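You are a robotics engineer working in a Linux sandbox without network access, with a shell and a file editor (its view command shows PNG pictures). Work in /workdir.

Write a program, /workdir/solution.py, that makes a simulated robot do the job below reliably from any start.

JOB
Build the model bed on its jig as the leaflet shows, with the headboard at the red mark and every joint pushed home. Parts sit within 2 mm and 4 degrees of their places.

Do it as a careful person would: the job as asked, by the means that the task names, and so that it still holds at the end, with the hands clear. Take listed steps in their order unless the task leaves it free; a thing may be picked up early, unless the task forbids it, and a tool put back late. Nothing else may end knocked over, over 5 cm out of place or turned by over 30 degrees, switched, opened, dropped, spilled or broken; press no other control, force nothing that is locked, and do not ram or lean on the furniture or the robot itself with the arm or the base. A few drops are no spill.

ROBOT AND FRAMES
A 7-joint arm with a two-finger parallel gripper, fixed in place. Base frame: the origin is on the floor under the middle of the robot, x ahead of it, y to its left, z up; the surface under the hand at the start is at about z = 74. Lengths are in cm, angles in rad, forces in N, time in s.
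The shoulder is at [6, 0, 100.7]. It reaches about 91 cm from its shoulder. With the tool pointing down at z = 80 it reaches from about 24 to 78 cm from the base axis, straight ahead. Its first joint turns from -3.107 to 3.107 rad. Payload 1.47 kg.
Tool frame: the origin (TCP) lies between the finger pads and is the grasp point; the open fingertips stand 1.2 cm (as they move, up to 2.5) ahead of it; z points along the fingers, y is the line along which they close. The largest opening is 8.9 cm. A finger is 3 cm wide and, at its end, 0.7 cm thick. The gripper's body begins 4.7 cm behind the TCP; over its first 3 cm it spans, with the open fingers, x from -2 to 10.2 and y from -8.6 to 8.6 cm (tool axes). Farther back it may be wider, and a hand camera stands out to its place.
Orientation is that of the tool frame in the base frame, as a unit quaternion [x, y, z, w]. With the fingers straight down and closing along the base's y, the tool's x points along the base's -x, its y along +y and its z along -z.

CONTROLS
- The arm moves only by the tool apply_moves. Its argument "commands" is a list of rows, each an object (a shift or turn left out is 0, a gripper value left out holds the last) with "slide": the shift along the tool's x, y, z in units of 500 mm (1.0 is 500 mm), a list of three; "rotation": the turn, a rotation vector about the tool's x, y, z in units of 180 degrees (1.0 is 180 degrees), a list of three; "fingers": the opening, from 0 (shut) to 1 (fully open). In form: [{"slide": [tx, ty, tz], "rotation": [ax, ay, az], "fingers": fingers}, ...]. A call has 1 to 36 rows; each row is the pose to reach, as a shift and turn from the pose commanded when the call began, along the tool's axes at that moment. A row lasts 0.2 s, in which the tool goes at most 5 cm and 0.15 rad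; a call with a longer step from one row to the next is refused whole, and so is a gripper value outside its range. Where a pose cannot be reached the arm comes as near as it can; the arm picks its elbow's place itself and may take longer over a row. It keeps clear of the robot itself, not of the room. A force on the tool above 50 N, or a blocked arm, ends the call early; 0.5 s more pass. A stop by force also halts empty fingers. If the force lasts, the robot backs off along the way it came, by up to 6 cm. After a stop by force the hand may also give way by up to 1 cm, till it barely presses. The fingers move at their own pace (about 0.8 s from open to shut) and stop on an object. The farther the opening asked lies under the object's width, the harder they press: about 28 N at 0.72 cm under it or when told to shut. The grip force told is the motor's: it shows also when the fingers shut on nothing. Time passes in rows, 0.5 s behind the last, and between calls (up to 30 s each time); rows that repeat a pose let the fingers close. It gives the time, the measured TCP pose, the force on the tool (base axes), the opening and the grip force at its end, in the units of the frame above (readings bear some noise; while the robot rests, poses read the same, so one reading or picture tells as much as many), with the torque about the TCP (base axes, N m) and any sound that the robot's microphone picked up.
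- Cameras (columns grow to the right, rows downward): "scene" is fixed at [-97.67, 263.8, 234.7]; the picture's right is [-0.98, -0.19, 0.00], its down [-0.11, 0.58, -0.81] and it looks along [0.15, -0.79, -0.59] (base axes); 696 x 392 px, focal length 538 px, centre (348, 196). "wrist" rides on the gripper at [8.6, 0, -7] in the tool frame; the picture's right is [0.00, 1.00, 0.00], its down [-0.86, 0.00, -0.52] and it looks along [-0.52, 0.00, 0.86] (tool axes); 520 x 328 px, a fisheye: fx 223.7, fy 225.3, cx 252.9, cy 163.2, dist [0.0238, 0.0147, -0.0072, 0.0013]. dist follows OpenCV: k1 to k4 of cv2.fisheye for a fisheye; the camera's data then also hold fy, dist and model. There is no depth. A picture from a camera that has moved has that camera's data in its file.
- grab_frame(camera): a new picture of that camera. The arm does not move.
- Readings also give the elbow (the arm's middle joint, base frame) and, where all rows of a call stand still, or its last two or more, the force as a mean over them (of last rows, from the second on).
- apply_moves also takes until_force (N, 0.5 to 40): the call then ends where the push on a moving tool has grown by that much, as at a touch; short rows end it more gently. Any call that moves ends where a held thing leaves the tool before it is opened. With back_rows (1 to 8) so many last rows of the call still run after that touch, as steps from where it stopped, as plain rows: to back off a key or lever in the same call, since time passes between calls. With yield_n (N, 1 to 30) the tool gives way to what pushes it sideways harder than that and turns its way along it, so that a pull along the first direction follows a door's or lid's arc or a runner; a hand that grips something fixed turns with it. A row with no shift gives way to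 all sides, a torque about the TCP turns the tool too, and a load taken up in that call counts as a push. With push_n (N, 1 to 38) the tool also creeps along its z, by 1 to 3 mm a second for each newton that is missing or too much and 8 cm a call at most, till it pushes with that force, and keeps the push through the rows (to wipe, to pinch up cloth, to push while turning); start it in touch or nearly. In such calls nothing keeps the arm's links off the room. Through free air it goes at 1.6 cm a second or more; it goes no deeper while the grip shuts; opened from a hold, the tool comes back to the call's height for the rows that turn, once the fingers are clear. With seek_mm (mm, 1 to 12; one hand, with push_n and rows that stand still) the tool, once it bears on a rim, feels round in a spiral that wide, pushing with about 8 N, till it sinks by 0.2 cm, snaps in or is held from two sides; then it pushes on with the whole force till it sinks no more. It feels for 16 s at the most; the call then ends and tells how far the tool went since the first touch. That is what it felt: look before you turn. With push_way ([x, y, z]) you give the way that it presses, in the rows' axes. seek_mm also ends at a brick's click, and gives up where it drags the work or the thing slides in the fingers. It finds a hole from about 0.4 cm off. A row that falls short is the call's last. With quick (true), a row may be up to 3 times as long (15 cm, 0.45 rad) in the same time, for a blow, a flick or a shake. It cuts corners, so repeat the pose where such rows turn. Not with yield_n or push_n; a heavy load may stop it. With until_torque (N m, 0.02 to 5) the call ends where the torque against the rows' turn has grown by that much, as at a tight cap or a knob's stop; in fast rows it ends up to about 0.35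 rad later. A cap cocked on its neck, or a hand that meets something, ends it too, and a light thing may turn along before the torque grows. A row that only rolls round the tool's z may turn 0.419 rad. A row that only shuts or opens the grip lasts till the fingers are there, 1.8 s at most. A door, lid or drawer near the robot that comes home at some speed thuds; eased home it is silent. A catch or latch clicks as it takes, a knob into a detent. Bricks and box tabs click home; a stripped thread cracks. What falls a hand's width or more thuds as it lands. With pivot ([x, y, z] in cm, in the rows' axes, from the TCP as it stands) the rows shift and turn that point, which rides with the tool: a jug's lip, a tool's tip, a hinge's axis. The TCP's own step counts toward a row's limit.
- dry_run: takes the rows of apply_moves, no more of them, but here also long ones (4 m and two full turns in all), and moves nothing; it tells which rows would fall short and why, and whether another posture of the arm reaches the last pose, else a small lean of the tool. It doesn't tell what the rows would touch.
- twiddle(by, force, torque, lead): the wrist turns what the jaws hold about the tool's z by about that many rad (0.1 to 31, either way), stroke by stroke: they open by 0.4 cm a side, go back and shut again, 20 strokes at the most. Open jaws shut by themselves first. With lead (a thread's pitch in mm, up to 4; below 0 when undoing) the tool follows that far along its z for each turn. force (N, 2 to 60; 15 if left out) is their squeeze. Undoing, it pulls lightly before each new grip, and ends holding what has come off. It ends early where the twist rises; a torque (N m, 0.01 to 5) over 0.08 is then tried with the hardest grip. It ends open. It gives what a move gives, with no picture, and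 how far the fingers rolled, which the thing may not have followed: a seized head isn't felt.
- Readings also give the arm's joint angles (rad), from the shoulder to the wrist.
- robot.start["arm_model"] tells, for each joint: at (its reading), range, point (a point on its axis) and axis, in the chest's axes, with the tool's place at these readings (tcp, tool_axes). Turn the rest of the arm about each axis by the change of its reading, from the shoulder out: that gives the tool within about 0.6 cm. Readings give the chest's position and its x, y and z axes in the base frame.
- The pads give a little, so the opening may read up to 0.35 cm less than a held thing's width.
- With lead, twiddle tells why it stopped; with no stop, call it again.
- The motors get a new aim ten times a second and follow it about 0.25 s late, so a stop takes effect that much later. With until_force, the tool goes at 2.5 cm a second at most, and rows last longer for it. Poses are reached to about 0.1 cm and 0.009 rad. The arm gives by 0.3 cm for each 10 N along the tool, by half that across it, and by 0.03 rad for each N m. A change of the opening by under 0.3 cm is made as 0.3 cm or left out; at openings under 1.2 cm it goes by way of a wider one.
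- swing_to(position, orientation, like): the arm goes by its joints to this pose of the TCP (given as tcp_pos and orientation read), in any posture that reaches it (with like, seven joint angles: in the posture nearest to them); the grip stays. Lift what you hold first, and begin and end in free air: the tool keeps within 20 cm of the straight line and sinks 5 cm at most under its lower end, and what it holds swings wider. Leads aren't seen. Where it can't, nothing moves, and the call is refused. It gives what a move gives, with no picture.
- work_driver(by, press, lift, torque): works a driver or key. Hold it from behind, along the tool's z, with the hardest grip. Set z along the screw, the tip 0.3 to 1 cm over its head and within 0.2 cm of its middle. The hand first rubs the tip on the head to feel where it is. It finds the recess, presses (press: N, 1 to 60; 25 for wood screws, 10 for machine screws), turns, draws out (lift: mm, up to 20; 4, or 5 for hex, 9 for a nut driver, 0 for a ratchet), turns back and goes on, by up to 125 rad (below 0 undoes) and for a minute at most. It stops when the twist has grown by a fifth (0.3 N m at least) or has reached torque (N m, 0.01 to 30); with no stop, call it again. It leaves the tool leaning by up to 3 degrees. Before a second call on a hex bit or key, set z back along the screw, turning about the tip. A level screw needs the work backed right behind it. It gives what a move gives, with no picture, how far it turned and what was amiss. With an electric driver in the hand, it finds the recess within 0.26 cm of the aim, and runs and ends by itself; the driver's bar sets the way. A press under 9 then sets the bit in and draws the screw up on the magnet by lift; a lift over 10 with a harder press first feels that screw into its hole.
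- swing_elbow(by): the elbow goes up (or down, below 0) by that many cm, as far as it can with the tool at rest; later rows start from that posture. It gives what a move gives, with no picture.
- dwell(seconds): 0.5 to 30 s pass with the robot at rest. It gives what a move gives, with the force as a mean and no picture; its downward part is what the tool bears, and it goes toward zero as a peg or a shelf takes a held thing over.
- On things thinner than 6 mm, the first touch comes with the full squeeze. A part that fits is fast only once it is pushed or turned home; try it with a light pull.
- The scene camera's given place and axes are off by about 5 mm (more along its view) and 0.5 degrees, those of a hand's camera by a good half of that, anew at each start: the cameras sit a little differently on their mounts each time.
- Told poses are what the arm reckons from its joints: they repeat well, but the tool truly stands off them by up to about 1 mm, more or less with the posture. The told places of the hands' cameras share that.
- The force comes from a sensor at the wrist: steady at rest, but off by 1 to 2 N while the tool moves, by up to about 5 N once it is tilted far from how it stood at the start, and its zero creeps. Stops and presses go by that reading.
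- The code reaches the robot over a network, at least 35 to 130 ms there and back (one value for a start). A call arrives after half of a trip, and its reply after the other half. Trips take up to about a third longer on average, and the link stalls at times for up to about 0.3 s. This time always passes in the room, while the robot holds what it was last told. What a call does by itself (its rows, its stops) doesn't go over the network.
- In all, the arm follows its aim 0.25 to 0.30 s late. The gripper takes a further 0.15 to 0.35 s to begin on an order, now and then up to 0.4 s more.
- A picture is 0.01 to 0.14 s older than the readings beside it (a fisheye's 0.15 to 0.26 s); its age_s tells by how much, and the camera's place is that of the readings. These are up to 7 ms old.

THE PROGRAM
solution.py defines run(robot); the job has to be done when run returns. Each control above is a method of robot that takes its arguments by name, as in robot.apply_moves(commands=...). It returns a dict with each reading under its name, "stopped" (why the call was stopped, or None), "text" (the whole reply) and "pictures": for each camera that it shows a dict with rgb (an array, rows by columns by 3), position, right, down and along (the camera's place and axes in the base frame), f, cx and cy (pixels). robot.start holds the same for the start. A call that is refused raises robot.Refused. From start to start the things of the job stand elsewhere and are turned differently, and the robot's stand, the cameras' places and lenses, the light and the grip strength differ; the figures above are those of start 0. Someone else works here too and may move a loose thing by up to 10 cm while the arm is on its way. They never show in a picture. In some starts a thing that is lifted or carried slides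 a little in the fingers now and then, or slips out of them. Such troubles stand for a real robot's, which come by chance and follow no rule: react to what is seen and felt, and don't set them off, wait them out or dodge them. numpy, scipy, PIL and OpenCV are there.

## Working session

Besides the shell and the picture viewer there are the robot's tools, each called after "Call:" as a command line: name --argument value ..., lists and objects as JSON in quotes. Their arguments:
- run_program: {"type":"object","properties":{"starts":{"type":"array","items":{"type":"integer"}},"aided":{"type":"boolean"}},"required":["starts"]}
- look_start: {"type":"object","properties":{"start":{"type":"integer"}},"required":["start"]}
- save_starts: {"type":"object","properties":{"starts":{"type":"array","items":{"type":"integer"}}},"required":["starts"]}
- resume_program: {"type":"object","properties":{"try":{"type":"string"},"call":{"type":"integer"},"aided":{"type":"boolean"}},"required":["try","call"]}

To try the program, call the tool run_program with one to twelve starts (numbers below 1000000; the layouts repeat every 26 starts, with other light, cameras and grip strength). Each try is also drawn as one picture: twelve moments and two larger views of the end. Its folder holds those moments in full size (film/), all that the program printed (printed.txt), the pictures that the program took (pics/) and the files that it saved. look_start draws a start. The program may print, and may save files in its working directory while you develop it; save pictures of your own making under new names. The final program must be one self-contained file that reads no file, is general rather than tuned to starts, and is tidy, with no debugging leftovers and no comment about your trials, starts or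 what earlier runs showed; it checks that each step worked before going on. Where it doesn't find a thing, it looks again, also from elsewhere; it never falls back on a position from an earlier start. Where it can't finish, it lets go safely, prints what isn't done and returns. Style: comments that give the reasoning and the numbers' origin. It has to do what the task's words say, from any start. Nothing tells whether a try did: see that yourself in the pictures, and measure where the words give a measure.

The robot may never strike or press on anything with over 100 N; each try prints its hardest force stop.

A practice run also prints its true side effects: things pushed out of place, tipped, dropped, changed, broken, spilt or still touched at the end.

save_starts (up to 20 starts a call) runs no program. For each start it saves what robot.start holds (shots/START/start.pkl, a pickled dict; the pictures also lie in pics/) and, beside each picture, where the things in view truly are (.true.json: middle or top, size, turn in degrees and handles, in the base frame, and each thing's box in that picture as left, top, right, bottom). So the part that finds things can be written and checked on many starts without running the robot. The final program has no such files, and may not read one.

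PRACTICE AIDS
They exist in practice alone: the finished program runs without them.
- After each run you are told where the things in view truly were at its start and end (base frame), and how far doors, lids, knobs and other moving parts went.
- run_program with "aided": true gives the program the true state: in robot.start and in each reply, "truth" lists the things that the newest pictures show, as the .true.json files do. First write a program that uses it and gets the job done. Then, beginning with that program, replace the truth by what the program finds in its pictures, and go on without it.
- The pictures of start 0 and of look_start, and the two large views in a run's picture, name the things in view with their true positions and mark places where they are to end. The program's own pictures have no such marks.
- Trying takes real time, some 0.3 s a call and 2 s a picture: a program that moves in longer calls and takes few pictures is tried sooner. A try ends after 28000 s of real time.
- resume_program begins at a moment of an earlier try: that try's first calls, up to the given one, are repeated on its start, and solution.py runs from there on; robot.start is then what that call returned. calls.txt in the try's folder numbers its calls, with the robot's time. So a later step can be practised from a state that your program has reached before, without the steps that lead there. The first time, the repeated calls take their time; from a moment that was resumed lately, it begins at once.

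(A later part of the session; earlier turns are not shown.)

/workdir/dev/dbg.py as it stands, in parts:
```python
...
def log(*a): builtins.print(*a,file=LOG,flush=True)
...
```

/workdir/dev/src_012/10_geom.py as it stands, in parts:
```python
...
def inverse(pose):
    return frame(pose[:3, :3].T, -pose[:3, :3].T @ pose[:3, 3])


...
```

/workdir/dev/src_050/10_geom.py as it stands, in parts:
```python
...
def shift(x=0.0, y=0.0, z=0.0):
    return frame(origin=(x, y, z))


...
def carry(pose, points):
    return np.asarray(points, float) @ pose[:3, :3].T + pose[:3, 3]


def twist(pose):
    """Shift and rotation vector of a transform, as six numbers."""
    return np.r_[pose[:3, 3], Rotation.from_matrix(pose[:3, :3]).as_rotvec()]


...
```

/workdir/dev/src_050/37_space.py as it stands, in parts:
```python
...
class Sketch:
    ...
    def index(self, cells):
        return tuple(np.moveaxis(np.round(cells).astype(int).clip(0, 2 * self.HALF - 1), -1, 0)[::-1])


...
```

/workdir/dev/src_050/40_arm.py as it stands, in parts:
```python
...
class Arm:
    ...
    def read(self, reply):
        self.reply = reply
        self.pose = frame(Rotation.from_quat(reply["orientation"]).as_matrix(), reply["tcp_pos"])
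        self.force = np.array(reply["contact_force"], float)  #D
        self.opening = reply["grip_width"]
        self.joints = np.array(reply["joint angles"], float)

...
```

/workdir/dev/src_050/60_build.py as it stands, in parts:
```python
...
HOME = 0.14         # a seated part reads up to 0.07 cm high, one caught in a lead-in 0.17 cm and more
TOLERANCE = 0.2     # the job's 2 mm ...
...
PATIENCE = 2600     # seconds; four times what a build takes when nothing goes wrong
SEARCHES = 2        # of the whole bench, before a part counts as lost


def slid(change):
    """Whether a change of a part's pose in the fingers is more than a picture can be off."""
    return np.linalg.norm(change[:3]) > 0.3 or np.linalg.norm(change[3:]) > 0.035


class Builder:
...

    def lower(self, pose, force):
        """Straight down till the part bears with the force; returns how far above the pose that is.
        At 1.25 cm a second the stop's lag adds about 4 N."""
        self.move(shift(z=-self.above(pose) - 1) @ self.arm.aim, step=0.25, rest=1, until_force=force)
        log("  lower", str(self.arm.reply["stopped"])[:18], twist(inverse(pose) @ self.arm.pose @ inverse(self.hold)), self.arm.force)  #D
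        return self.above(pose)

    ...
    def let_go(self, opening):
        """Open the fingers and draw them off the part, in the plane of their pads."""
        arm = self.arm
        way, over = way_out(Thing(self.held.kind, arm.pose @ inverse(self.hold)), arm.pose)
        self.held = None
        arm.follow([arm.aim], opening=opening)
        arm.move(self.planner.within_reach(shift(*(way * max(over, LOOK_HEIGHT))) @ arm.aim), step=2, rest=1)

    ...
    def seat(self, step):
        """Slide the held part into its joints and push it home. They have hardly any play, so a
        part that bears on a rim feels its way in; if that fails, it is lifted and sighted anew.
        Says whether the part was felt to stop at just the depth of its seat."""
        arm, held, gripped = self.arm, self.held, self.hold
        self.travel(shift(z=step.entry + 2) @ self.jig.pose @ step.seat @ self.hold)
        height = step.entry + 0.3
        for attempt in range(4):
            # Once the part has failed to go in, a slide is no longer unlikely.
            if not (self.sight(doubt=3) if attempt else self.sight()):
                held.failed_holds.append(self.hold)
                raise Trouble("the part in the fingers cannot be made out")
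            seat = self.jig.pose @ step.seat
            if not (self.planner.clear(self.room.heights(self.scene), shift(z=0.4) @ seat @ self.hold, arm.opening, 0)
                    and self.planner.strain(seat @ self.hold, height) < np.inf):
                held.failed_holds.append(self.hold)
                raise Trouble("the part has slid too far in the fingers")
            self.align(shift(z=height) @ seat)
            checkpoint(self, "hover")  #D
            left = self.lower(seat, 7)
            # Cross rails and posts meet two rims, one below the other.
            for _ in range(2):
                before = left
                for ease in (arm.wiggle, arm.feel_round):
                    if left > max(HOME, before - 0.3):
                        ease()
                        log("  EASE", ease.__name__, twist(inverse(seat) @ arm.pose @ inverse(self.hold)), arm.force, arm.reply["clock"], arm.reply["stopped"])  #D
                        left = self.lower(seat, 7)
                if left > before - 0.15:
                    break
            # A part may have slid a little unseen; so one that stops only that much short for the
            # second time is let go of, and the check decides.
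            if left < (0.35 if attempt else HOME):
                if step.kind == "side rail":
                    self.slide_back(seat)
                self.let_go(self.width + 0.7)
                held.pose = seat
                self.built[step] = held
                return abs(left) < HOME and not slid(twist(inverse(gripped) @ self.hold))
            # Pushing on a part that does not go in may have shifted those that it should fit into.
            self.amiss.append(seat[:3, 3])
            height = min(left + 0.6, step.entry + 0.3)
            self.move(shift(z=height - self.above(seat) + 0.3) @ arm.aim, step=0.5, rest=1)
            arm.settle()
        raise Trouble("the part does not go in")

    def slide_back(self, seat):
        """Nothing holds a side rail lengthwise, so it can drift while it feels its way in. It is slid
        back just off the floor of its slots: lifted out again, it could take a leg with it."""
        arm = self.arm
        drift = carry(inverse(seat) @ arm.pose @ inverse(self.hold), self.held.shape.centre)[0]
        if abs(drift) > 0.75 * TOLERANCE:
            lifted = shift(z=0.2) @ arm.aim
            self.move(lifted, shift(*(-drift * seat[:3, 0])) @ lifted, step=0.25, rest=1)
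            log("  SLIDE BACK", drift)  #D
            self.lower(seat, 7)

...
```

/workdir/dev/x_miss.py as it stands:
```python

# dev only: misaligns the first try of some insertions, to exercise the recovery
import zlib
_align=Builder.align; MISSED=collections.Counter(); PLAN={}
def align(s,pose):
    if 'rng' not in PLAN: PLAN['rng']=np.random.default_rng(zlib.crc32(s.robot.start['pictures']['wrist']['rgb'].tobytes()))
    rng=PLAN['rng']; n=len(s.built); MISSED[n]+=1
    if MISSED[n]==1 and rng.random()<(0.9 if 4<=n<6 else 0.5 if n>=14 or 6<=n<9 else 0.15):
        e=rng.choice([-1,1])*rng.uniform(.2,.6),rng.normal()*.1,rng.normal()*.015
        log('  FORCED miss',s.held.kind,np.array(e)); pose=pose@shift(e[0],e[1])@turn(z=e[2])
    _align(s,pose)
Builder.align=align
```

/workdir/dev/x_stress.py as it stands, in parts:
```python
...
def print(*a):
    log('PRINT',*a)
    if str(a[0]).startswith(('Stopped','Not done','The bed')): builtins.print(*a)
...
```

```bash
cd /workdir && python3 - <<'E'
p='dev/src/60_build.py'; s=open(p).read()
s=s.replace('''    def lower(self, pose, force):
''','''    def drift(self, seat):
        """How far the held part is off its seat, lengthwise and sideways."""
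        return carry(inverse(seat) @ self.arm.pose @ inverse(self.hold), self.held.shape.centre)[:2]

    def lower(self, pose, force):
''')
s=s.replace('''        Says whether the part was felt to stop at just the depth of its seat."""''','''        Says whether the part was felt to stop just where its seat is."""''')
s=s.replace('''                    self.slide_back(seat)
                self.let_go(self.width + 0.7)
                held.pose = seat
                self.built[step] = held
                return abs(left) < HOME and not slid(twist(inverse(gripped) @ self.hold))
''','''                    self.slide_back(seat)
                # A slat can see-saw on the beam, at the right depth but with one end out of its pocket.
                centred = np.linalg.norm(self.drift(seat)) < 1.5 * TOLERANCE
                self.let_go(self.width + 0.7)
                held.pose = seat
                self.built[step] = held
                return abs(left) < HOME and centred and not slid(twist(inverse(gripped) @ self.hold))
''')
s=s.replace('''        arm = self.arm
        drift = carry(inverse(seat) @ arm.pose @ inverse(self.hold), self.held.shape.centre)[0]
        if abs(drift) > 0.75 * TOLERANCE:
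            lifted = shift(z=0.2) @ arm.aim
''','''        drift = self.drift(seat)[0]
        if abs(drift) > 0.75 * TOLERANCE:
            lifted = shift(z=0.2) @ self.arm.aim
''')
open(p,'w').write(s)
E
diff dev/src/60_build.py dev/src_050/60_build.py; for s in 3 2; do echo == $s; grep -v "   edge\|\[v\|checkpoint\|free\|hand\|  see" runs/050_start$s/log.txt | cut -c1-150 > /tmp/l.txt; if [ $s = 3 ]; then awk '/^centre beam/{f=1} /^slat/{if(f)exit} f' /tmp/l.txt; else awk '/^plank 1/{f=1} /^plank 2/{if(f)exit} f' /tmp/l.txt; fi | grep -v "measure \(slat\|leg\|side\|foot\|head\)"; done
```

```text
362,365d361
<     def drift(self, seat):
<         """How far the held part is off its seat, lengthwise and sideways."""
<         return carry(inverse(seat) @ self.arm.pose @ inverse(self.hold), self.held.shape.centre)[:2]
< 
552c548
<         Says whether the part was felt to stop just where its seat is."""
---
>         Says whether the part was felt to stop at just the depth of its seat."""
584,585d579
<                 # A slat can see-saw on the beam, at the right depth but with one end out of its pocket.
<                 centred = np.linalg.norm(self.drift(seat)) < 1.5 * TOLERANCE
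589c583
<                 return abs(left) < HOME and centred and not slid(twist(inverse(gripped) @ self.hold))
---
>                 return abs(left) < HOME and not slid(twist(inverse(gripped) @ self.hold))
600c594,595
<         drift = self.drift(seat)[0]
---
>         arm = self.arm
>         drift = carry(inverse(seat) @ arm.pose @ inverse(self.hold), self.held.shape.centre)[0]
602c597
<             lifted = shift(z=0.2) @ self.arm.aim
---
>             lifted = shift(z=0.2) @ arm.aim
== 3
centre beam 343.0
  touched
 pick beam cost 0.6 tilt 0.00 roll 0.00 moved [-0.119  0.024  0.001] None w 1.2 28.1 [0.064 0.06  0.219]
  FORCED miss beam [ 0.272  0.103 -0.024]
  align 2 [ 0.022  0.092 -0.036 -0.006 -0.001 -0.005]
  lower stopped in row 5:  [ 0.316  0.154  1.884 -0.006 -0.001 -0.03 ] [ 0.8 -0.3  0.6]
  EASE wiggle [ 0.336  0.057  1.864 -0.011 -0.001 -0.03 ] [-0.7 -0.3  7.1] 367.1 None
  lower stopped in row 3:  [ 0.332  0.14   1.889 -0.007  0.    -0.03 ] [ 0.3 -0.3  1.7]
  EASE feel_round [ 0.983  0.198 -0.331 -0.007 -0.147 -0.028] [ 0.3 -0.6  1.6] 375.1 stopped in row 3: it sank and bears again, or is held from two si
  lower stopped in row 4:  [ 1.009  0.157 -0.335 -0.009 -0.148 -0.03 ] [ 0.3 -0.9  1.2]
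  measure beam 1 [-0.026  0.865  0.059] 0.004 ev 50/147 7/8
  measure beam 5 [-0.031 -1.164 -0.023] 0.030 ev 356/952 10/44
  UNSEATED centre beam
  FOUND flat beam 75.7 False [74.354 16.049 76.36 ] [ 0. -0.  1.] ev 348/544 1/6 True
 TROUBLE the part has to be put in again
centre beam 396.3
 find again [63.856 17.595 79.205] []
centre beam 415.8
 TROUBLE the beam cannot be gripped
centre beam 415.8
  DOUBT beam [74.371 14.84  76.358] ev 264/535 8/31 21.50344249454769
  FOUND in space beam [63.663 18.534 78.932] [-0.213 -0.002 -0.977]
 find again [74.371 14.84  76.358] []
centre beam 432.7
 pick beam cost 0.9 tilt 0.22 roll 0.00 moved [0.013 0.053 0.002] None w 1.2 28.3 [0.042 0.049 0.029]
  align 1 [-0.004 -0.036 -0.032 -0.002 -0.002  0.002]
  lower stopped in row 13: [-0.013 -0.032  0.01   0.005  0.005  0.001] [ 0.  -0.4  0.2]
  measure beam 1 [ 0.012 -0.012 -0.115] 0.005 ev 126/148 7/8
== 2
plank 1 651.2
 pick cherry plank cost 0.4 tilt 0.15 roll -0.00 moved [ 0.152  0.108 -0.004] None w 1.2 23.5 [ 0.017  0.01  -0.021]
  FORCED miss cherry plank [0.365 0.018 0.032]
  align 2 [ 0.03  -0.007  0.022  0.007  0.005 -0.003]
  lower stopped in row 6:  [0.29  0.    7.722 0.007 0.007 0.03 ] [-0.1 -0.3  0.5]
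  EASE wiggle [ 0.175 -0.038  7.692  0.001  0.009  0.03 ] [-0.7 -0.3  6.8] 671.4 None
  lower stopped in row 4:  [ 0.125 -0.038  7.742  0.001  0.009  0.03 ] [0.1 0.  1.8]
  EASE feel_round [ 0.177 -0.073  7.099 -0.003  0.035  0.032] [-0.2 -0.3  1. ] 676.5 stopped in row 3: it sank and bears again, or is held from two si
  lower stopped in row 4:  [ 0.084 -0.149  7.05  -0.005  0.039  0.034] [-0.5 -0.6  1. ]
  EASE wiggle [ 0.112 -0.177  7.012 -0.001  0.043  0.034] [-2.  -0.2  7.4] 682.1 None
  lower stopped in row 4:  [ 0.084 -0.143  7.06  -0.003  0.039  0.036] [ 0.  -0.3  1.3]
  EASE feel_round [ 0.941  0.132  6.538 -0.007  0.057  0.013] [-1.5 -0.6  7.8] 700.7 None
  lower stopped in row 4:  [ 0.989  0.146  6.566 -0.008  0.051  0.015] [-0.9 -0.6  2.6]
  SLID
  align 2 [-0.022  0.014  0.023  0.001  0.008 -0.003]
  lower stopped in row 7:  [ 0.067 -0.04   6.547 -0.001 -0.002 -0.003] [0.  0.  0.7]
  EASE wiggle [ 0.127 -0.003  6.357  0.001 -0.002 -0.003] [-1.7 -0.6  7.9] 712.9 None
  lower stopped in row 4:  [ 0.144  0.007  6.387  0.001 -0.004 -0.003] [ 0.  -0.4  0.6]
  EASE feel_round [ 0.684  0.862  6.126 -0.014 -0.002 -0.013] [0.8 3.8 6. ] 731.6 None
  lower stopped in row 4:  [ 0.637  0.745  6.125 -0.016 -0.    -0.014] [0.1 1.  0.8]
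  EASE wiggle [ 0.571  0.664  6.075 -0.022  0.002 -0.014] [-1.   1.2  6.6] 737.2 None
  lower stopped in row 4:  [ 0.59   0.707  6.095 -0.025  0.002 -0.012] [-1.   1.2  1.1]
  EASE feel_round [ 1.489  0.666  5.813 -0.022  0.014 -0.024] [1.2 1.  8.2] 753.4 None
  lower stopped in row 6:  [ 1.587  0.598  5.174 -0.024  0.012 -0.024] [0.6 1.4 0.7]
  SLID
 TROUBLE the part in the fingers cannot be made out
plank 1 756.3
  SLID
  lower stopped in row 9:  [ 0.288  0.063 -0.782  0.007 -0.015 -0.003] [-0.4  0.2  0.7]
plank 1 770.3
 find again [ 59.831 -15.706  74.077] []
plank 1 784.7
  measure post 5 [ 0.004  0.024 -1.324] 0.023 ev 106/460 34/124
  measure post 5 [-0.082 -0.046 -1.526] 0.030 ev 145/577 46/156
  UNSEATED left post
  FOUND flat post 74.1 False [46.196 12.551 75.08 ] [-1. -0.  0.] ev 545/634 100/140 True
  measure post 5 [ 0.026  0.016 -0.035] 0.010 ev 373/468 155/179
 find again [63.944 23.89  81.704] []
left post 813.3
 pick post cost 4.0 tilt 0.75 roll -0.00 moved [ 0.018 -0.035 -0.001] None w 2.4 23.9 [ 0.015 -0.004  0.033]
  lower stopped in row 5:  [ 0.045 -0.022  0.013 -0.001 -0.002 -0.003] [ 0.6  0.7 -0.5]
 pick post cost 0.1 tilt 0.00 roll -0.00 moved [ 0.065  0.034 -0.008] None w 2.4 23.7 [0.013 0.024 0.004]
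  draw in [2. 0. 0.] None
  align 1 [ 0.004  0.027 -0.002  0.002  0.001 -0.001]
  lower stopped in row 14: [ 0.024  0.016 -0.092 -0.     0.001 -0.001] [-0.4  0.4  0.6]
  measure post 1 [-0.053  0.007 -0.126] 0.006 ev 137/182 19/22
plank 1 868.1
 pick cherry plank cost 0.6 tilt 0.15 roll -0.01 moved [-0.01  -0.003  0.001] None w 1.2 23.7 [0.001 0.012 0.015]
  align 1 [-0.036  0.037 -0.015  0.004  0.004  0.001]
  lower stopped in row 36: [-0.029 -0.023 -0.125  0.004  0.002  0.001] [-0.7 -0.2  1. ]
  measure cherry plank 1 [0.098 0.002 0.071] 0.003 ev 87/107 11/14
```

```bash
cd /workdir && cat > dev/t.py <<'E'
import glob,re,sys
F=sorted(glob.glob('runs/03[019]_*/log.txt')+glob.glob('runs/04[0-48]_*/log.txt')+glob.glob('runs/05*/log.txt'))
rows=[]
for f in F:
    blocks=[]
    for l in open(f):
        l=l.rstrip('\n')
        m=re.match(r'^([a-z][a-z0-9 ]+) (\d+\.\d)$',l)
        if m: blocks.append([m.group(1),[]]); continue
        if not blocks: continue
        b=blocks[-1][1]
        if 'FORCED' in l: b.append('F')
        if 'checkpoint hover' in l: b.append('|')
        m=re.match(r'\s+(lower|EASE) (.*?)\[(.*?)\]',l)
        if m and '|' in b:
            v=[float(x) for x in m.group(3).split()]
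            if m.group(1)=='EASE': b.append(m.group(2).strip()[:1].upper())
            else: b.append(f'{v[2]:.1f}'+(f'({v[0]:.1f},{v[1]:.1f})' if max(abs(v[0]),abs(v[1]))>.25 else ''))
        if 'UNSEATED' in l or 'TROUBLE' in l: b.append(l.strip()[:28])
    for n,b in blocks:
        if 'W' in b: rows.append((re.sub(r'^(left|right) | \d$','',n).replace('foot leg','leg').replace('head leg','leg'),f[5:-8].replace('start',''),' '.join(b)))
for r in sorted(rows):
    if 'F' in r[2].split('|',1)[1].split() : print(r[0][:9].ljust(9),r[1].ljust(7),r[2][:170])
print(len(rows))
E
python3 dev/t.py
```

```text
cap       031_91  | 0.6 W 0.6 F 0.6 | 0.5 W 0.6 F 0.6 | 0.6 W 0.6 F 0.6 | 0.6 W 0.5 F 0.6 TROUBLE the part does not go
cap       048_14  F | 0.5 W 0.5 F -0.1(-0.2,-0.3)
cap       048_25  F | 0.5(0.5,-0.2) W 0.5(0.5,-0.2) F 0.4(0.5,-0.1) | -0.2
cap       048_9   F | 0.6(-0.4,0.0) W 0.6(-0.6,-0.0) F 0.5(-0.6,-0.1) | -0.0
cap       050_2   F | 0.4(0.3,0.1) W 0.5 F 0.4(0.3,-0.0) | -0.2
cap       050_22  F | 0.5(0.5,0.0) W 0.5(0.5,0.0) F 0.5(0.4,0.1) | -0.1
centre be 048_14  F | 0.6(-0.4,-0.1) W 0.6(-0.3,-0.1) F -0.4
centre be 048_9   F | 1.9(-0.4,0.2) W 0.6(-0.4,0.1) W 0.6(-0.4,0.1) F -0.3
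centre be 050_3   F | 1.9(0.3,0.2) W 1.9(0.3,0.1) F -0.3(1.0,0.2) UNSEATED centre beam TROUBLE the part has to be p
foot rail 030_54  | 1.1 W 1.0 F -0.1
foot rail 030_56  | 1.1 W 1.1 F -0.1
foot rail 030_61  | 0.7 W 0.6 F -0.1
foot rail 031_93  | 1.1 W 1.0 F -0.1
foot rail 039_108 | 0.2 W 0.2 F 0.1
foot rail 039_109 | 1.1 W 1.1 F -0.1
foot rail 039_112 | 1.2 W 1.1 F 0.0
foot rail 039_97  | 1.2 W 1.1 F -0.0
foot rail 040_117 | 1.1 W 1.1 F -0.0
foot rail 040_120 | 1.1 W 1.1 F -0.0
foot rail 041_138 | 1.2 W 1.2 F 0.0
foot rail 041_148 | 1.1 W 1.1 F -0.1
foot rail 042_157 | 1.1 W 1.1 F -0.1
foot rail 044_161 | 1.2 W 1.2 F -0.0
foot rail 048_21  F | 1.3(-0.6,-0.0) W 1.2(-0.5,-0.0) F -0.1
foot rail 048_9   F | 1.2(0.5,-0.1) W 1.2(0.6,-0.1) F 1.1(0.5,-0.1) | 1.0 W -0.2
foot rail 050_12  F | 1.2(0.4,0.0) W 1.2(0.4,0.0) F 1.0 W 1.0 F -0.2
foot rail 050_16  F | 2.5(-0.3,0.1) W 2.0(-0.3,0.1) W 2.0(-0.3,0.1) F 1.2(-0.5,-0.1) | -0.1
foot rail 050_18  | 1.1 W 1.1 F -0.2
foot rail 050_2   F | 1.3(-0.4,-0.0) W 1.3(-0.3,-0.1) F -0.1
foot rail 050_3   F | 2.5(0.5,0.0) W 2.5(0.5,0.0) F -0.1
foot rail 050_9   F | 2.5(0.4,0.2) W 2.0(0.4,0.2) W 2.0(0.4,0.2) F -0.1
head rail 030_54  | 1.1 W 1.0 F -0.1
head rail 031_91  | 1.1 W 1.1 F -0.2
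head rail 040_123 | 1.1 W 1.1 F -0.0
head rail 050_12  F | 1.3(-0.3,0.0) W 1.3(-0.4,0.0) F 1.2 | -0.1
head rail 050_3   F | 1.3(0.3,-0.0) W 1.3(0.3,-0.0) F -0.0
leg       030_52  | 0.6 W 0.6 F -0.1
leg       030_54  | 0.6 W 0.6 F -0.1
leg       030_55  | 0.2 W 0.2 F 0.2 | 0.1
leg       030_56  | 0.6 W 0.5 F -0.1
leg       030_56  | 0.6 W 0.6 F -0.2
leg       030_56  | 0.7 W 0.6 F -0.0
leg       030_58  | 0.6 W 0.5 F -0.1
leg       030_61  | 0.5 W 0.5 F -0.1
leg       030_63  | 0.6 W 0.6 F -0.1
leg       030_63  | 0.6 W 0.6 F -0.1
leg       030_64  | 0.6 W 0.5 F -0.2
leg       030_68  | 0.6 W 0.5 F -0.3
leg       030_71  | 0.6 W 0.5 F -0.1
leg       031_58  | 0.5 W 0.5 F -0.1
leg       031_79  | 0.7 W 0.6 F -0.0
leg       031_79  | 0.7 W 0.6 F -0.1
leg       031_80  | 0.6 W 0.6 F -0.1
leg       031_83  | 0.5 W 0.5 F -0.1
leg       031_83  | 0.6 W 0.6 F -0.0
leg       031_85  | 0.6 W 0.6 F -0.1
leg       031_88  | 0.6 W 0.6 F -0.1
leg       031_91  | 0.6 W 0.5 F -0.0
leg       031_92  | 0.6 W 0.6 F -0.0
leg       031_92  | 0.6 W 0.6 F -0.1
leg       031_95  | 0.7 W 0.6 F -0.1
leg       031_95  | 1.0 W 0.9 F 0.1
leg       031_96  | 0.6 W 0.6 F -0.0
leg       031_97  | 0.7 W 0.6 F -0.1
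leg       039_105 | 0.6 W 0.6 F -0.0
leg       039_105 | 0.6 W 0.6 F -0.1
leg       039_106 | 0.6 W 0.6 F -0.1
leg       039_108 | 0.6 W 0.5 F -0.1
leg       039_110 | 0.6 W 0.6 F -0.0
leg       039_111 | 0.6 W 0.6 F -0.0
leg       039_111 | 0.7 W 0.6 F 0.0
leg       039_113 | 0.5 W 0.6 F -0.1
leg       039_114 | 0.6 W 0.5 F -0.0
leg       039_114 | 0.6 W 0.6 F -0.1
leg       039_115 | 0.6 W 0.5 F -0.0
leg       039_115 | 0.7 W 0.6 F -0.1
leg       039_97  | 0.6 W 0.5 F -0.1
leg       039_97  | 0.6 W 0.6 F -0.1
leg       040_104 | 0.6 W 0.5 F -0.1
leg       040_104 | 0.6 W 0.6 F -0.0
leg       040_104 | 0.6 W 0.6 F -0.1
leg       040_116 | 0.5 W 0.5 F -0.1
leg       040_117 | 0.7 W 0.6 F -0.1
leg       040_119 | 0.6 W 0.6 F -0.1
leg       040_120 | 0.6 W 0.5 F -0.1
leg       040_120 | 0.6 W 0.6 F -0.1
leg       040_120 | 0.6 W 0.6 F 0.0
leg       040_121 | 0.6 W 0.5 F -0.1
leg       040_121 | 0.6 W 0.6 F -0.0
leg       040_122 | 0.2 W 0.1 F 0.2 | 0.1 W 0.1
leg       040_122 | 0.7 W 0.6 F -0.1
leg       040_123 | 0.6 W 0.5 F -0.1
leg       040_123 | 0.6 W 0.6 F -0.1
leg       040_134 | 0.5 W 0.4 F -0.2
leg       040_134 | 0.7 W 0.6 F -0.1
leg       040_139 | 0.7 W 0.5 F -0.2
leg       040_97  | 0.6 W 0.5 F -0.1
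leg       041_130 | 0.6 W 0.6 F -0.0
leg       041_130 | 0.6 W 0.6 F -0.0
leg       041_131 | 0.6 W 0.6 F -0.1
leg       041_132 | 0.6 W 0.6 F -0.0
leg       041_133 | 0.6 W 0.5 F -0.1
leg       041_133 | 0.6 W 0.6 F -0.1
leg       041_135 | 0.6 W 0.5 F -0.0
leg       041_135 | 0.6 W 0.6 F -0.1
leg       041_135 | 0.6 W 0.6 F -0.1
leg       041_136 | 0.6 W 0.5 F -0.1
leg       041_137 | 0.6 W 0.6 F -0.0
leg       041_143 | 0.6 W 0.5 F -0.1
leg       041_148 | 0.6 W 0.5 F -0.2
leg       042_141 | 0.6 W 0.6 F -0.0
leg       042_142 | 0.2 W 0.2 F -0.1
leg       042_142 | 0.6 W 0.5 F -0.1
leg       042_144 | 0.6 W 0.5 F -0.1
leg       042_145 | 0.6 W 0.5 F -0.1
leg       042_146 | 0.6 W 0.6 F -0.1
leg       042_147 | 0.7 W 0.6 F -0.0
leg       042_147 | 0.7 W 0.6 F -0.1
leg       042_149 | 0.6 W 0.6 F -0.0
leg       042_149 | 0.6 W 0.6 F -0.1
leg       042_156 | 0.5 W 0.5 F -0.1
leg       042_156 | 0.6 W 0.6 F -0.1
leg       042_157 | 0.6 W 0.5 F -0.1
leg       042_157 | 0.6 W 0.6 F -0.0
leg       042_157 | 0.7 W 0.6 F -0.1
leg       042_158 | 0.6 W 0.5 F -0.1
leg       042_159 | 0.6 W 0.5 F -0.0
leg       042_159 | 0.6 W 0.5 F -0.1
leg       042_159 | 0.6 W 0.5 F -0.1
leg       042_160 | 0.6 W 0.6 F -0.1
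leg       044_161 | 0.6 W 0.6 F -0.0
leg       044_21  | 0.6 W 0.5 F -0.1
leg       044_21  | 0.6 W 0.6 F -0.1
leg       044_25  | 0.6 W 0.6 F -0.1
leg       048_14  | 0.6 W 0.5 F -0.1
leg       048_14  | 0.6 W 0.6 F -0.0
leg       048_161 | 0.6 W 0.6 F -0.1
leg       048_2   | 0.6 W 0.6 F -0.0
leg       048_9   | 0.6 W 0.6 F -0.1
leg       050_12  | 0.5 W 0.5 F -0.1
leg       050_12  | 0.6 W 0.5 F -0.1
leg       050_16  F | 0.8(-0.3,-0.2) W 0.8(-0.3,-0.1) F -0.1
leg       050_2   | 0.6 W 0.5 F -0.1
leg       050_2   | 0.6 W 0.5 F -0.1
leg       050_22  | 0.6 W 0.5 F -0.1
leg       050_22  | 0.6 W 0.6 F -0.0
leg       050_3   F | 0.6 W 0.6 F -0.1
leg       050_3   F | 0.7(0.3,-0.1) W 0.7(0.4,-0.2) F -0.1
leg       050_3   | 0.7 W 0.5 F 0.0
leg       050_7   F | 0.7(0.4,-0.1) W 0.7(0.3,-0.0) F -0.2
leg       050_7   F | 0.8(-0.4,-0.1) W 0.8(-0.4,-0.1) F -0.1
leg       050_9   F | 0.8(0.4,-0.0) W 0.8(0.4,-0.1) F -0.1
leg       050_9   | 0.6 W 0.6 F -0.0
plank     031_95  | 1.2 W 0.7 W 0.7 F 0.5 | 0.0
plank     040_121 | 0.2 W 0.2 F 0.2 | -0.0
plank     040_97  | 0.3 W 0.3 F 0.2 | 0.2 W 0.2 F 0.0
plank     042_142 | 0.3 W 0.3 F 0.1
plank     048_14  F | 5.4(-0.6,-0.0) W 5.4(-0.7,-0.0) F 5.4(-0.6,-0.1) | -0.0
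plank     048_14  F | 7.7(0.4,-0.2) W 7.7(0.1,-0.3) F 7.5(-0.5,-0.7) W 7.5(-0.5,-0.8) F 7.1(0.3,-0.1) | -0.3
plank     048_21  F | 5.4(-0.5,-0.2) W 5.4(-0.6,-0.2) F 5.4(-0.6,-0.2) | -0.0
plank     048_25  F | 3.0(0.3,-0.1) W 3.0(0.1,-0.4) F 1.7(0.4,-0.2) W 1.5(0.3,-0.2) F 0.7(0.3,-0.5) | -0.1
plank     048_25  F | 5.4(-0.3,0.1) W 5.4(-0.4,0.0) F 5.4(-0.4,0.0) | 0.0
plank     048_9   F | 7.8(0.5,0.0) W 7.7 F 7.7 | -0.1
plank     050_12  F | 3.0(-0.6,-0.1) W 3.1(-0.7,-0.1) F 3.0(-0.7,-0.1) | 0.0
plank     050_12  F | 7.8(0.3,0.0) W 7.8 F 7.7(-0.4,-0.2) | -0.0
plank     050_18  F | 2.9(-0.4,-0.0) W 2.9(-0.4,0.1) F 2.9(-0.4,0.0) | -0.1
plank     050_18  F | 5.4(-0.6,-0.1) W 5.4(-0.6,-0.2) F 5.4(-0.6,-0.2) | -0.0
plank     050_2   F | 7.7(0.3,0.0) W 7.7 F 7.0 W 7.1 F 6.6(1.0,0.1) | 6.5 W 6.4 F 6.1(0.6,0.7) W 6.1(0.6,0.7) F 5.2(1.6,0.6) TROUBLE the part in the fing
plank     050_22  F | 3.0(-0.4,-0.1) W 3.0(-0.6,-0.3) F 3.0(-0.7,-0.6) | -0.0
plank     050_3   F | 3.0(-0.4,-0.1) W 3.0(-0.5,-0.3) F 3.0(-0.4,-0.2) | 0.0
plank     050_7   F | 3.0(-0.6,0.1) W 3.0(-0.6,0.1) F 2.9(-0.6,0.2) | -0.1
plank     050_7   F | 5.3(0.5,-0.1) W 5.4(0.4,-0.2) F 5.3(0.3,-0.3) | -0.0
plank     050_7   F | 7.8(-0.5,-0.1) W 7.7(-0.6,-0.4) F 7.7(-0.6,-0.5) | -0.1
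plank     050_9   F | 7.7(-0.6,0.2) W 7.7(-0.6,0.1) F 7.6(-0.6,0.2) | -0.1
post      031_85  | 0.3 W 0.3 F -0.0
post      040_121 | 0.3 W 0.3 F 0.2 | -0.1
post      048_14  F | 0.5 W 0.5(-0.4,-0.0) F 0.2(-0.4,0.0) W 0.2(-0.6,0.0) F -0.1(-0.7,-0.0) UNSEATED left post TROUBLE the part has to be p
post      048_21  F | 0.5(-0.3,-0.0) W 0.5(-0.5,-0.1) F -0.4
post      050_16  F | 0.5(0.4,-0.1) W 0.4 F -0.3(-0.5,-0.2)
post      050_22  F | 0.6(0.5,0.0) W 0.5 F -0.2
post      050_3   F | 0.5(0.4,-0.1) W 0.5 F 0.4(0.5,0.1) W 0.3(0.3,0.1) F 0.1(0.3,0.0) | -0.2
post      050_3   F | 0.5(0.5,-0.0) W 0.5 F -0.1
post      050_7   F | 0.5(-0.3,0.1) W 0.5(-0.4,0.1) F 0.2 W -0.3
post      050_7   F | 0.5(0.3,-0.0) W 0.3 F -0.2(-0.3,-0.1)
side rail 039_113 | 0.3 W 0.3 F -0.1
side rail 041_135 | 0.3 W 0.3 F 0.1(-0.4,0.2) UNSEATED right side rail TROUBLE the part has to be p
side rail 042_142 | 0.3 W 0.3 F -0.5(-0.4,0.0) UNSEATED right side rail TROUBLE the part has to be p
side rail 042_145 | 0.3 W 0.3 F -0.5(0.3,-0.0)
side rail 048_2   | 1.8 W 1.8 F -0.2(-0.4,-0.5) UNSEATED right side rail TROUBLE the part has to be p
side rail 048_9   F | 1.3(0.4,0.1) W 1.3(0.3,0.2) F -0.3(0.6,-0.1) UNSEATED left side rail TROUBLE the part has to be p
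side rail 048_9   | 1.9 W 1.8 F -0.1(0.4,-0.0) UNSEATED left side rail TROUBLE the part has to be p
side rail 050_12  F | 2.6(-0.4,-0.0) W 2.6(-0.3,-0.1) F 1.4(-0.7,-0.4) W 1.4(-0.7,-0.4) F -0.2(-0.7,-0.1) -0.1
side rail 050_16  F | 1.6(-0.6,0.2) W 1.6(-0.6,0.2) F -0.1(-0.4,-0.0) -0.0
side rail 050_3   F | 1.5(0.4,-0.2) W 1.4(0.4,-0.3) F -0.1(0.5,-0.1) -0.1
side rail 050_9   F | 1.5(-0.4,-0.1) W 1.5(-0.4,-0.2) F -0.1 -0.1
slat      030_64  | 0.2 W 0.2 F -0.2
slat      031_58  | 0.2 W 0.2 F -0.1
slat      039_108 | 0.2 W 0.2 F -0.2
slat      039_114 | 0.6 W 0.6 F 0.4(1.1,0.1) W 0.4(0.9,-0.0) F 0.5(1.3,0.9) | 0.2 W -0.3
slat      039_97  | 0.4 W 0.3 F -0.2
slat      040_134 | 0.2 W 0.2 F -0.0
slat      042_157 | 0.2 W 0.2 F 0.1
slat      050_12  F | 0.5(0.3,-0.0) W 0.3(0.3,0.0) F -0.2
slat      050_12  | 0.2 W 0.2 F -0.2
slat      050_18  F | 0.4(0.5,-0.2) W 0.4(0.5,-0.2) F -0.1(0.6,-0.1)
slat      050_2   | 0.4 W 0.2 F -0.1
slat      050_9   | 0.2 W 0.2 F -0.2
535
```

```bash
cd /workdir && python3 - <<'E'
p='dev/src/60_build.py'; s=open(p).read()
old=s[s.index('''            left = self.lower(seat, 7)
            # Cross rails'''):s.index('''            # A part may have slid a little unseen''')]
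s=s.replace(old,'''            # The posts give way to a spiral and can be dragged out, so on them it is the last resort.
            gently = step.kind in ON_THE_POSTS and attempt < 2
            left = self.push_home(seat, [arm.wiggle] if gently else [arm.wiggle, arm.feel_round])
''')
s=s.replace('''    def slide_back(self, seat):
''','''    def push_home(self, seat, eases):
        """Lower the held part, easing it past whatever it bears on; returns how far short it stops."""
        left = self.lower(seat, 7)
        # Cross rails and posts meet two rims, one below the other.
        for _ in range(2):
            before = left
            for ease in eases:
                if left > max(HOME, before - 0.3):
                    ease()
                    log("  EASE", ease.__name__, twist(inverse(seat) @ self.arm.pose @ inverse(self.hold)), self.arm.force, self.arm.reply["clock"], self.arm.reply["stopped"])  #D
                    left = self.lower(seat, 7)
            if left > before - 0.15:
                break
        return left

    def slide_back(self, seat):
''')
s=s.replace('''SEARCHES = 2        # of the whole bench, before a part counts as lost
''','''SEARCHES = 2        # of the whole bench, before a part counts as lost
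ON_THE_POSTS = ("cherry plank", "dark plank", "cap")
''')
open(p,'w').write(s)
E
awk '/    def seat\(/{f=1} /    def check\(/{exit} f' dev/src/60_build.py | grep -v '#D$'
dev/mk.sh dev/dbg.py dev/x_miss.py && cp -r dev/src dev/src_051; sync
```

```text
    def seat(self, step):
        """Slide the held part into its joints and push it home. They have hardly any play, so a
        part that bears on a rim feels its way in; if that fails, it is lifted and sighted anew.
        Says whether the part was felt to stop just where its seat is."""
        arm, held, gripped = self.arm, self.held, self.hold
        self.travel(shift(z=step.entry + 2) @ self.jig.pose @ step.seat @ self.hold)
        height = step.entry + 0.3
        for attempt in range(4):
            # Once the part has failed to go in, a slide is no longer unlikely.
            if not (self.sight(doubt=3) if attempt else self.sight()):
                held.failed_holds.append(self.hold)
                raise Trouble("the part in the fingers cannot be made out")
            seat = self.jig.pose @ step.seat
            if not (self.planner.clear(self.room.heights(self.scene), shift(z=0.4) @ seat @ self.hold, arm.opening, 0)
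                    and self.planner.strain(seat @ self.hold, height) < np.inf):
                held.failed_holds.append(self.hold)
                raise Trouble("the part has slid too far in the fingers")
            self.align(shift(z=height) @ seat)
            # The posts give way to a spiral and can be dragged out, so on them it is the last resort.
            gently = step.kind in ON_THE_POSTS and attempt < 2
            left = self.push_home(seat, [arm.wiggle] if gently else [arm.wiggle, arm.feel_round])
            # A part may have slid a little unseen; so one that stops only that much short for the
            # second time is let go of, and the check decides.
            if left < (0.35 if attempt else HOME):
                if step.kind == "side rail":
                    self.slide_back(seat)
                # A slat can see-saw on the beam, at the right depth but with one end out of its pocket.
                centred = np.linalg.norm(self.drift(seat)) < 1.5 * TOLERANCE
                self.let_go(self.width + 0.7)
                held.pose = seat
                self.built[step] = held
                return abs(left) < HOME and centred and not slid(twist(inverse(gripped) @ self.hold))
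            # Pushing on a part that does not go in may have shifted those that it should fit into.
            self.amiss.append(seat[:3, 3])
            height = min(left + 0.6, step.entry + 0.3)
            self.move(shift(z=height - self.above(seat) + 0.3) @ arm.aim, step=0.5, rest=1)
            arm.settle()
        raise Trouble("the part does not go in")

    def push_home(self, seat, eases):
        """Lower the held part, easing it past whatever it bears on; returns how far short it stops."""
        left = self.lower(seat, 7)
        # Cross rails and posts meet two rims, one below the other.
        for _ in range(2):
            before = left
            for ease in eases:
                if left > max(HOME, before - 0.3):
                    ease()
                    left = self.lower(seat, 7)
            if left > before - 0.15:
                break
        return left

    def slide_back(self, seat):
        """Nothing holds a side rail lengthwise, so it can drift while it feels its way in. It is slid
        back just off the floor of its slots: lifted out again, it could take a leg with it."""
        drift = self.drift(seat)[0]
        if abs(drift) > 0.75 * TOLERANCE:
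            lifted = shift(z=0.2) @ self.arm.aim
            self.move(lifted, shift(*(-drift * seat[:3, 0])) @ lifted, step=0.25, rest=1)
            self.lower(seat, 7)
```

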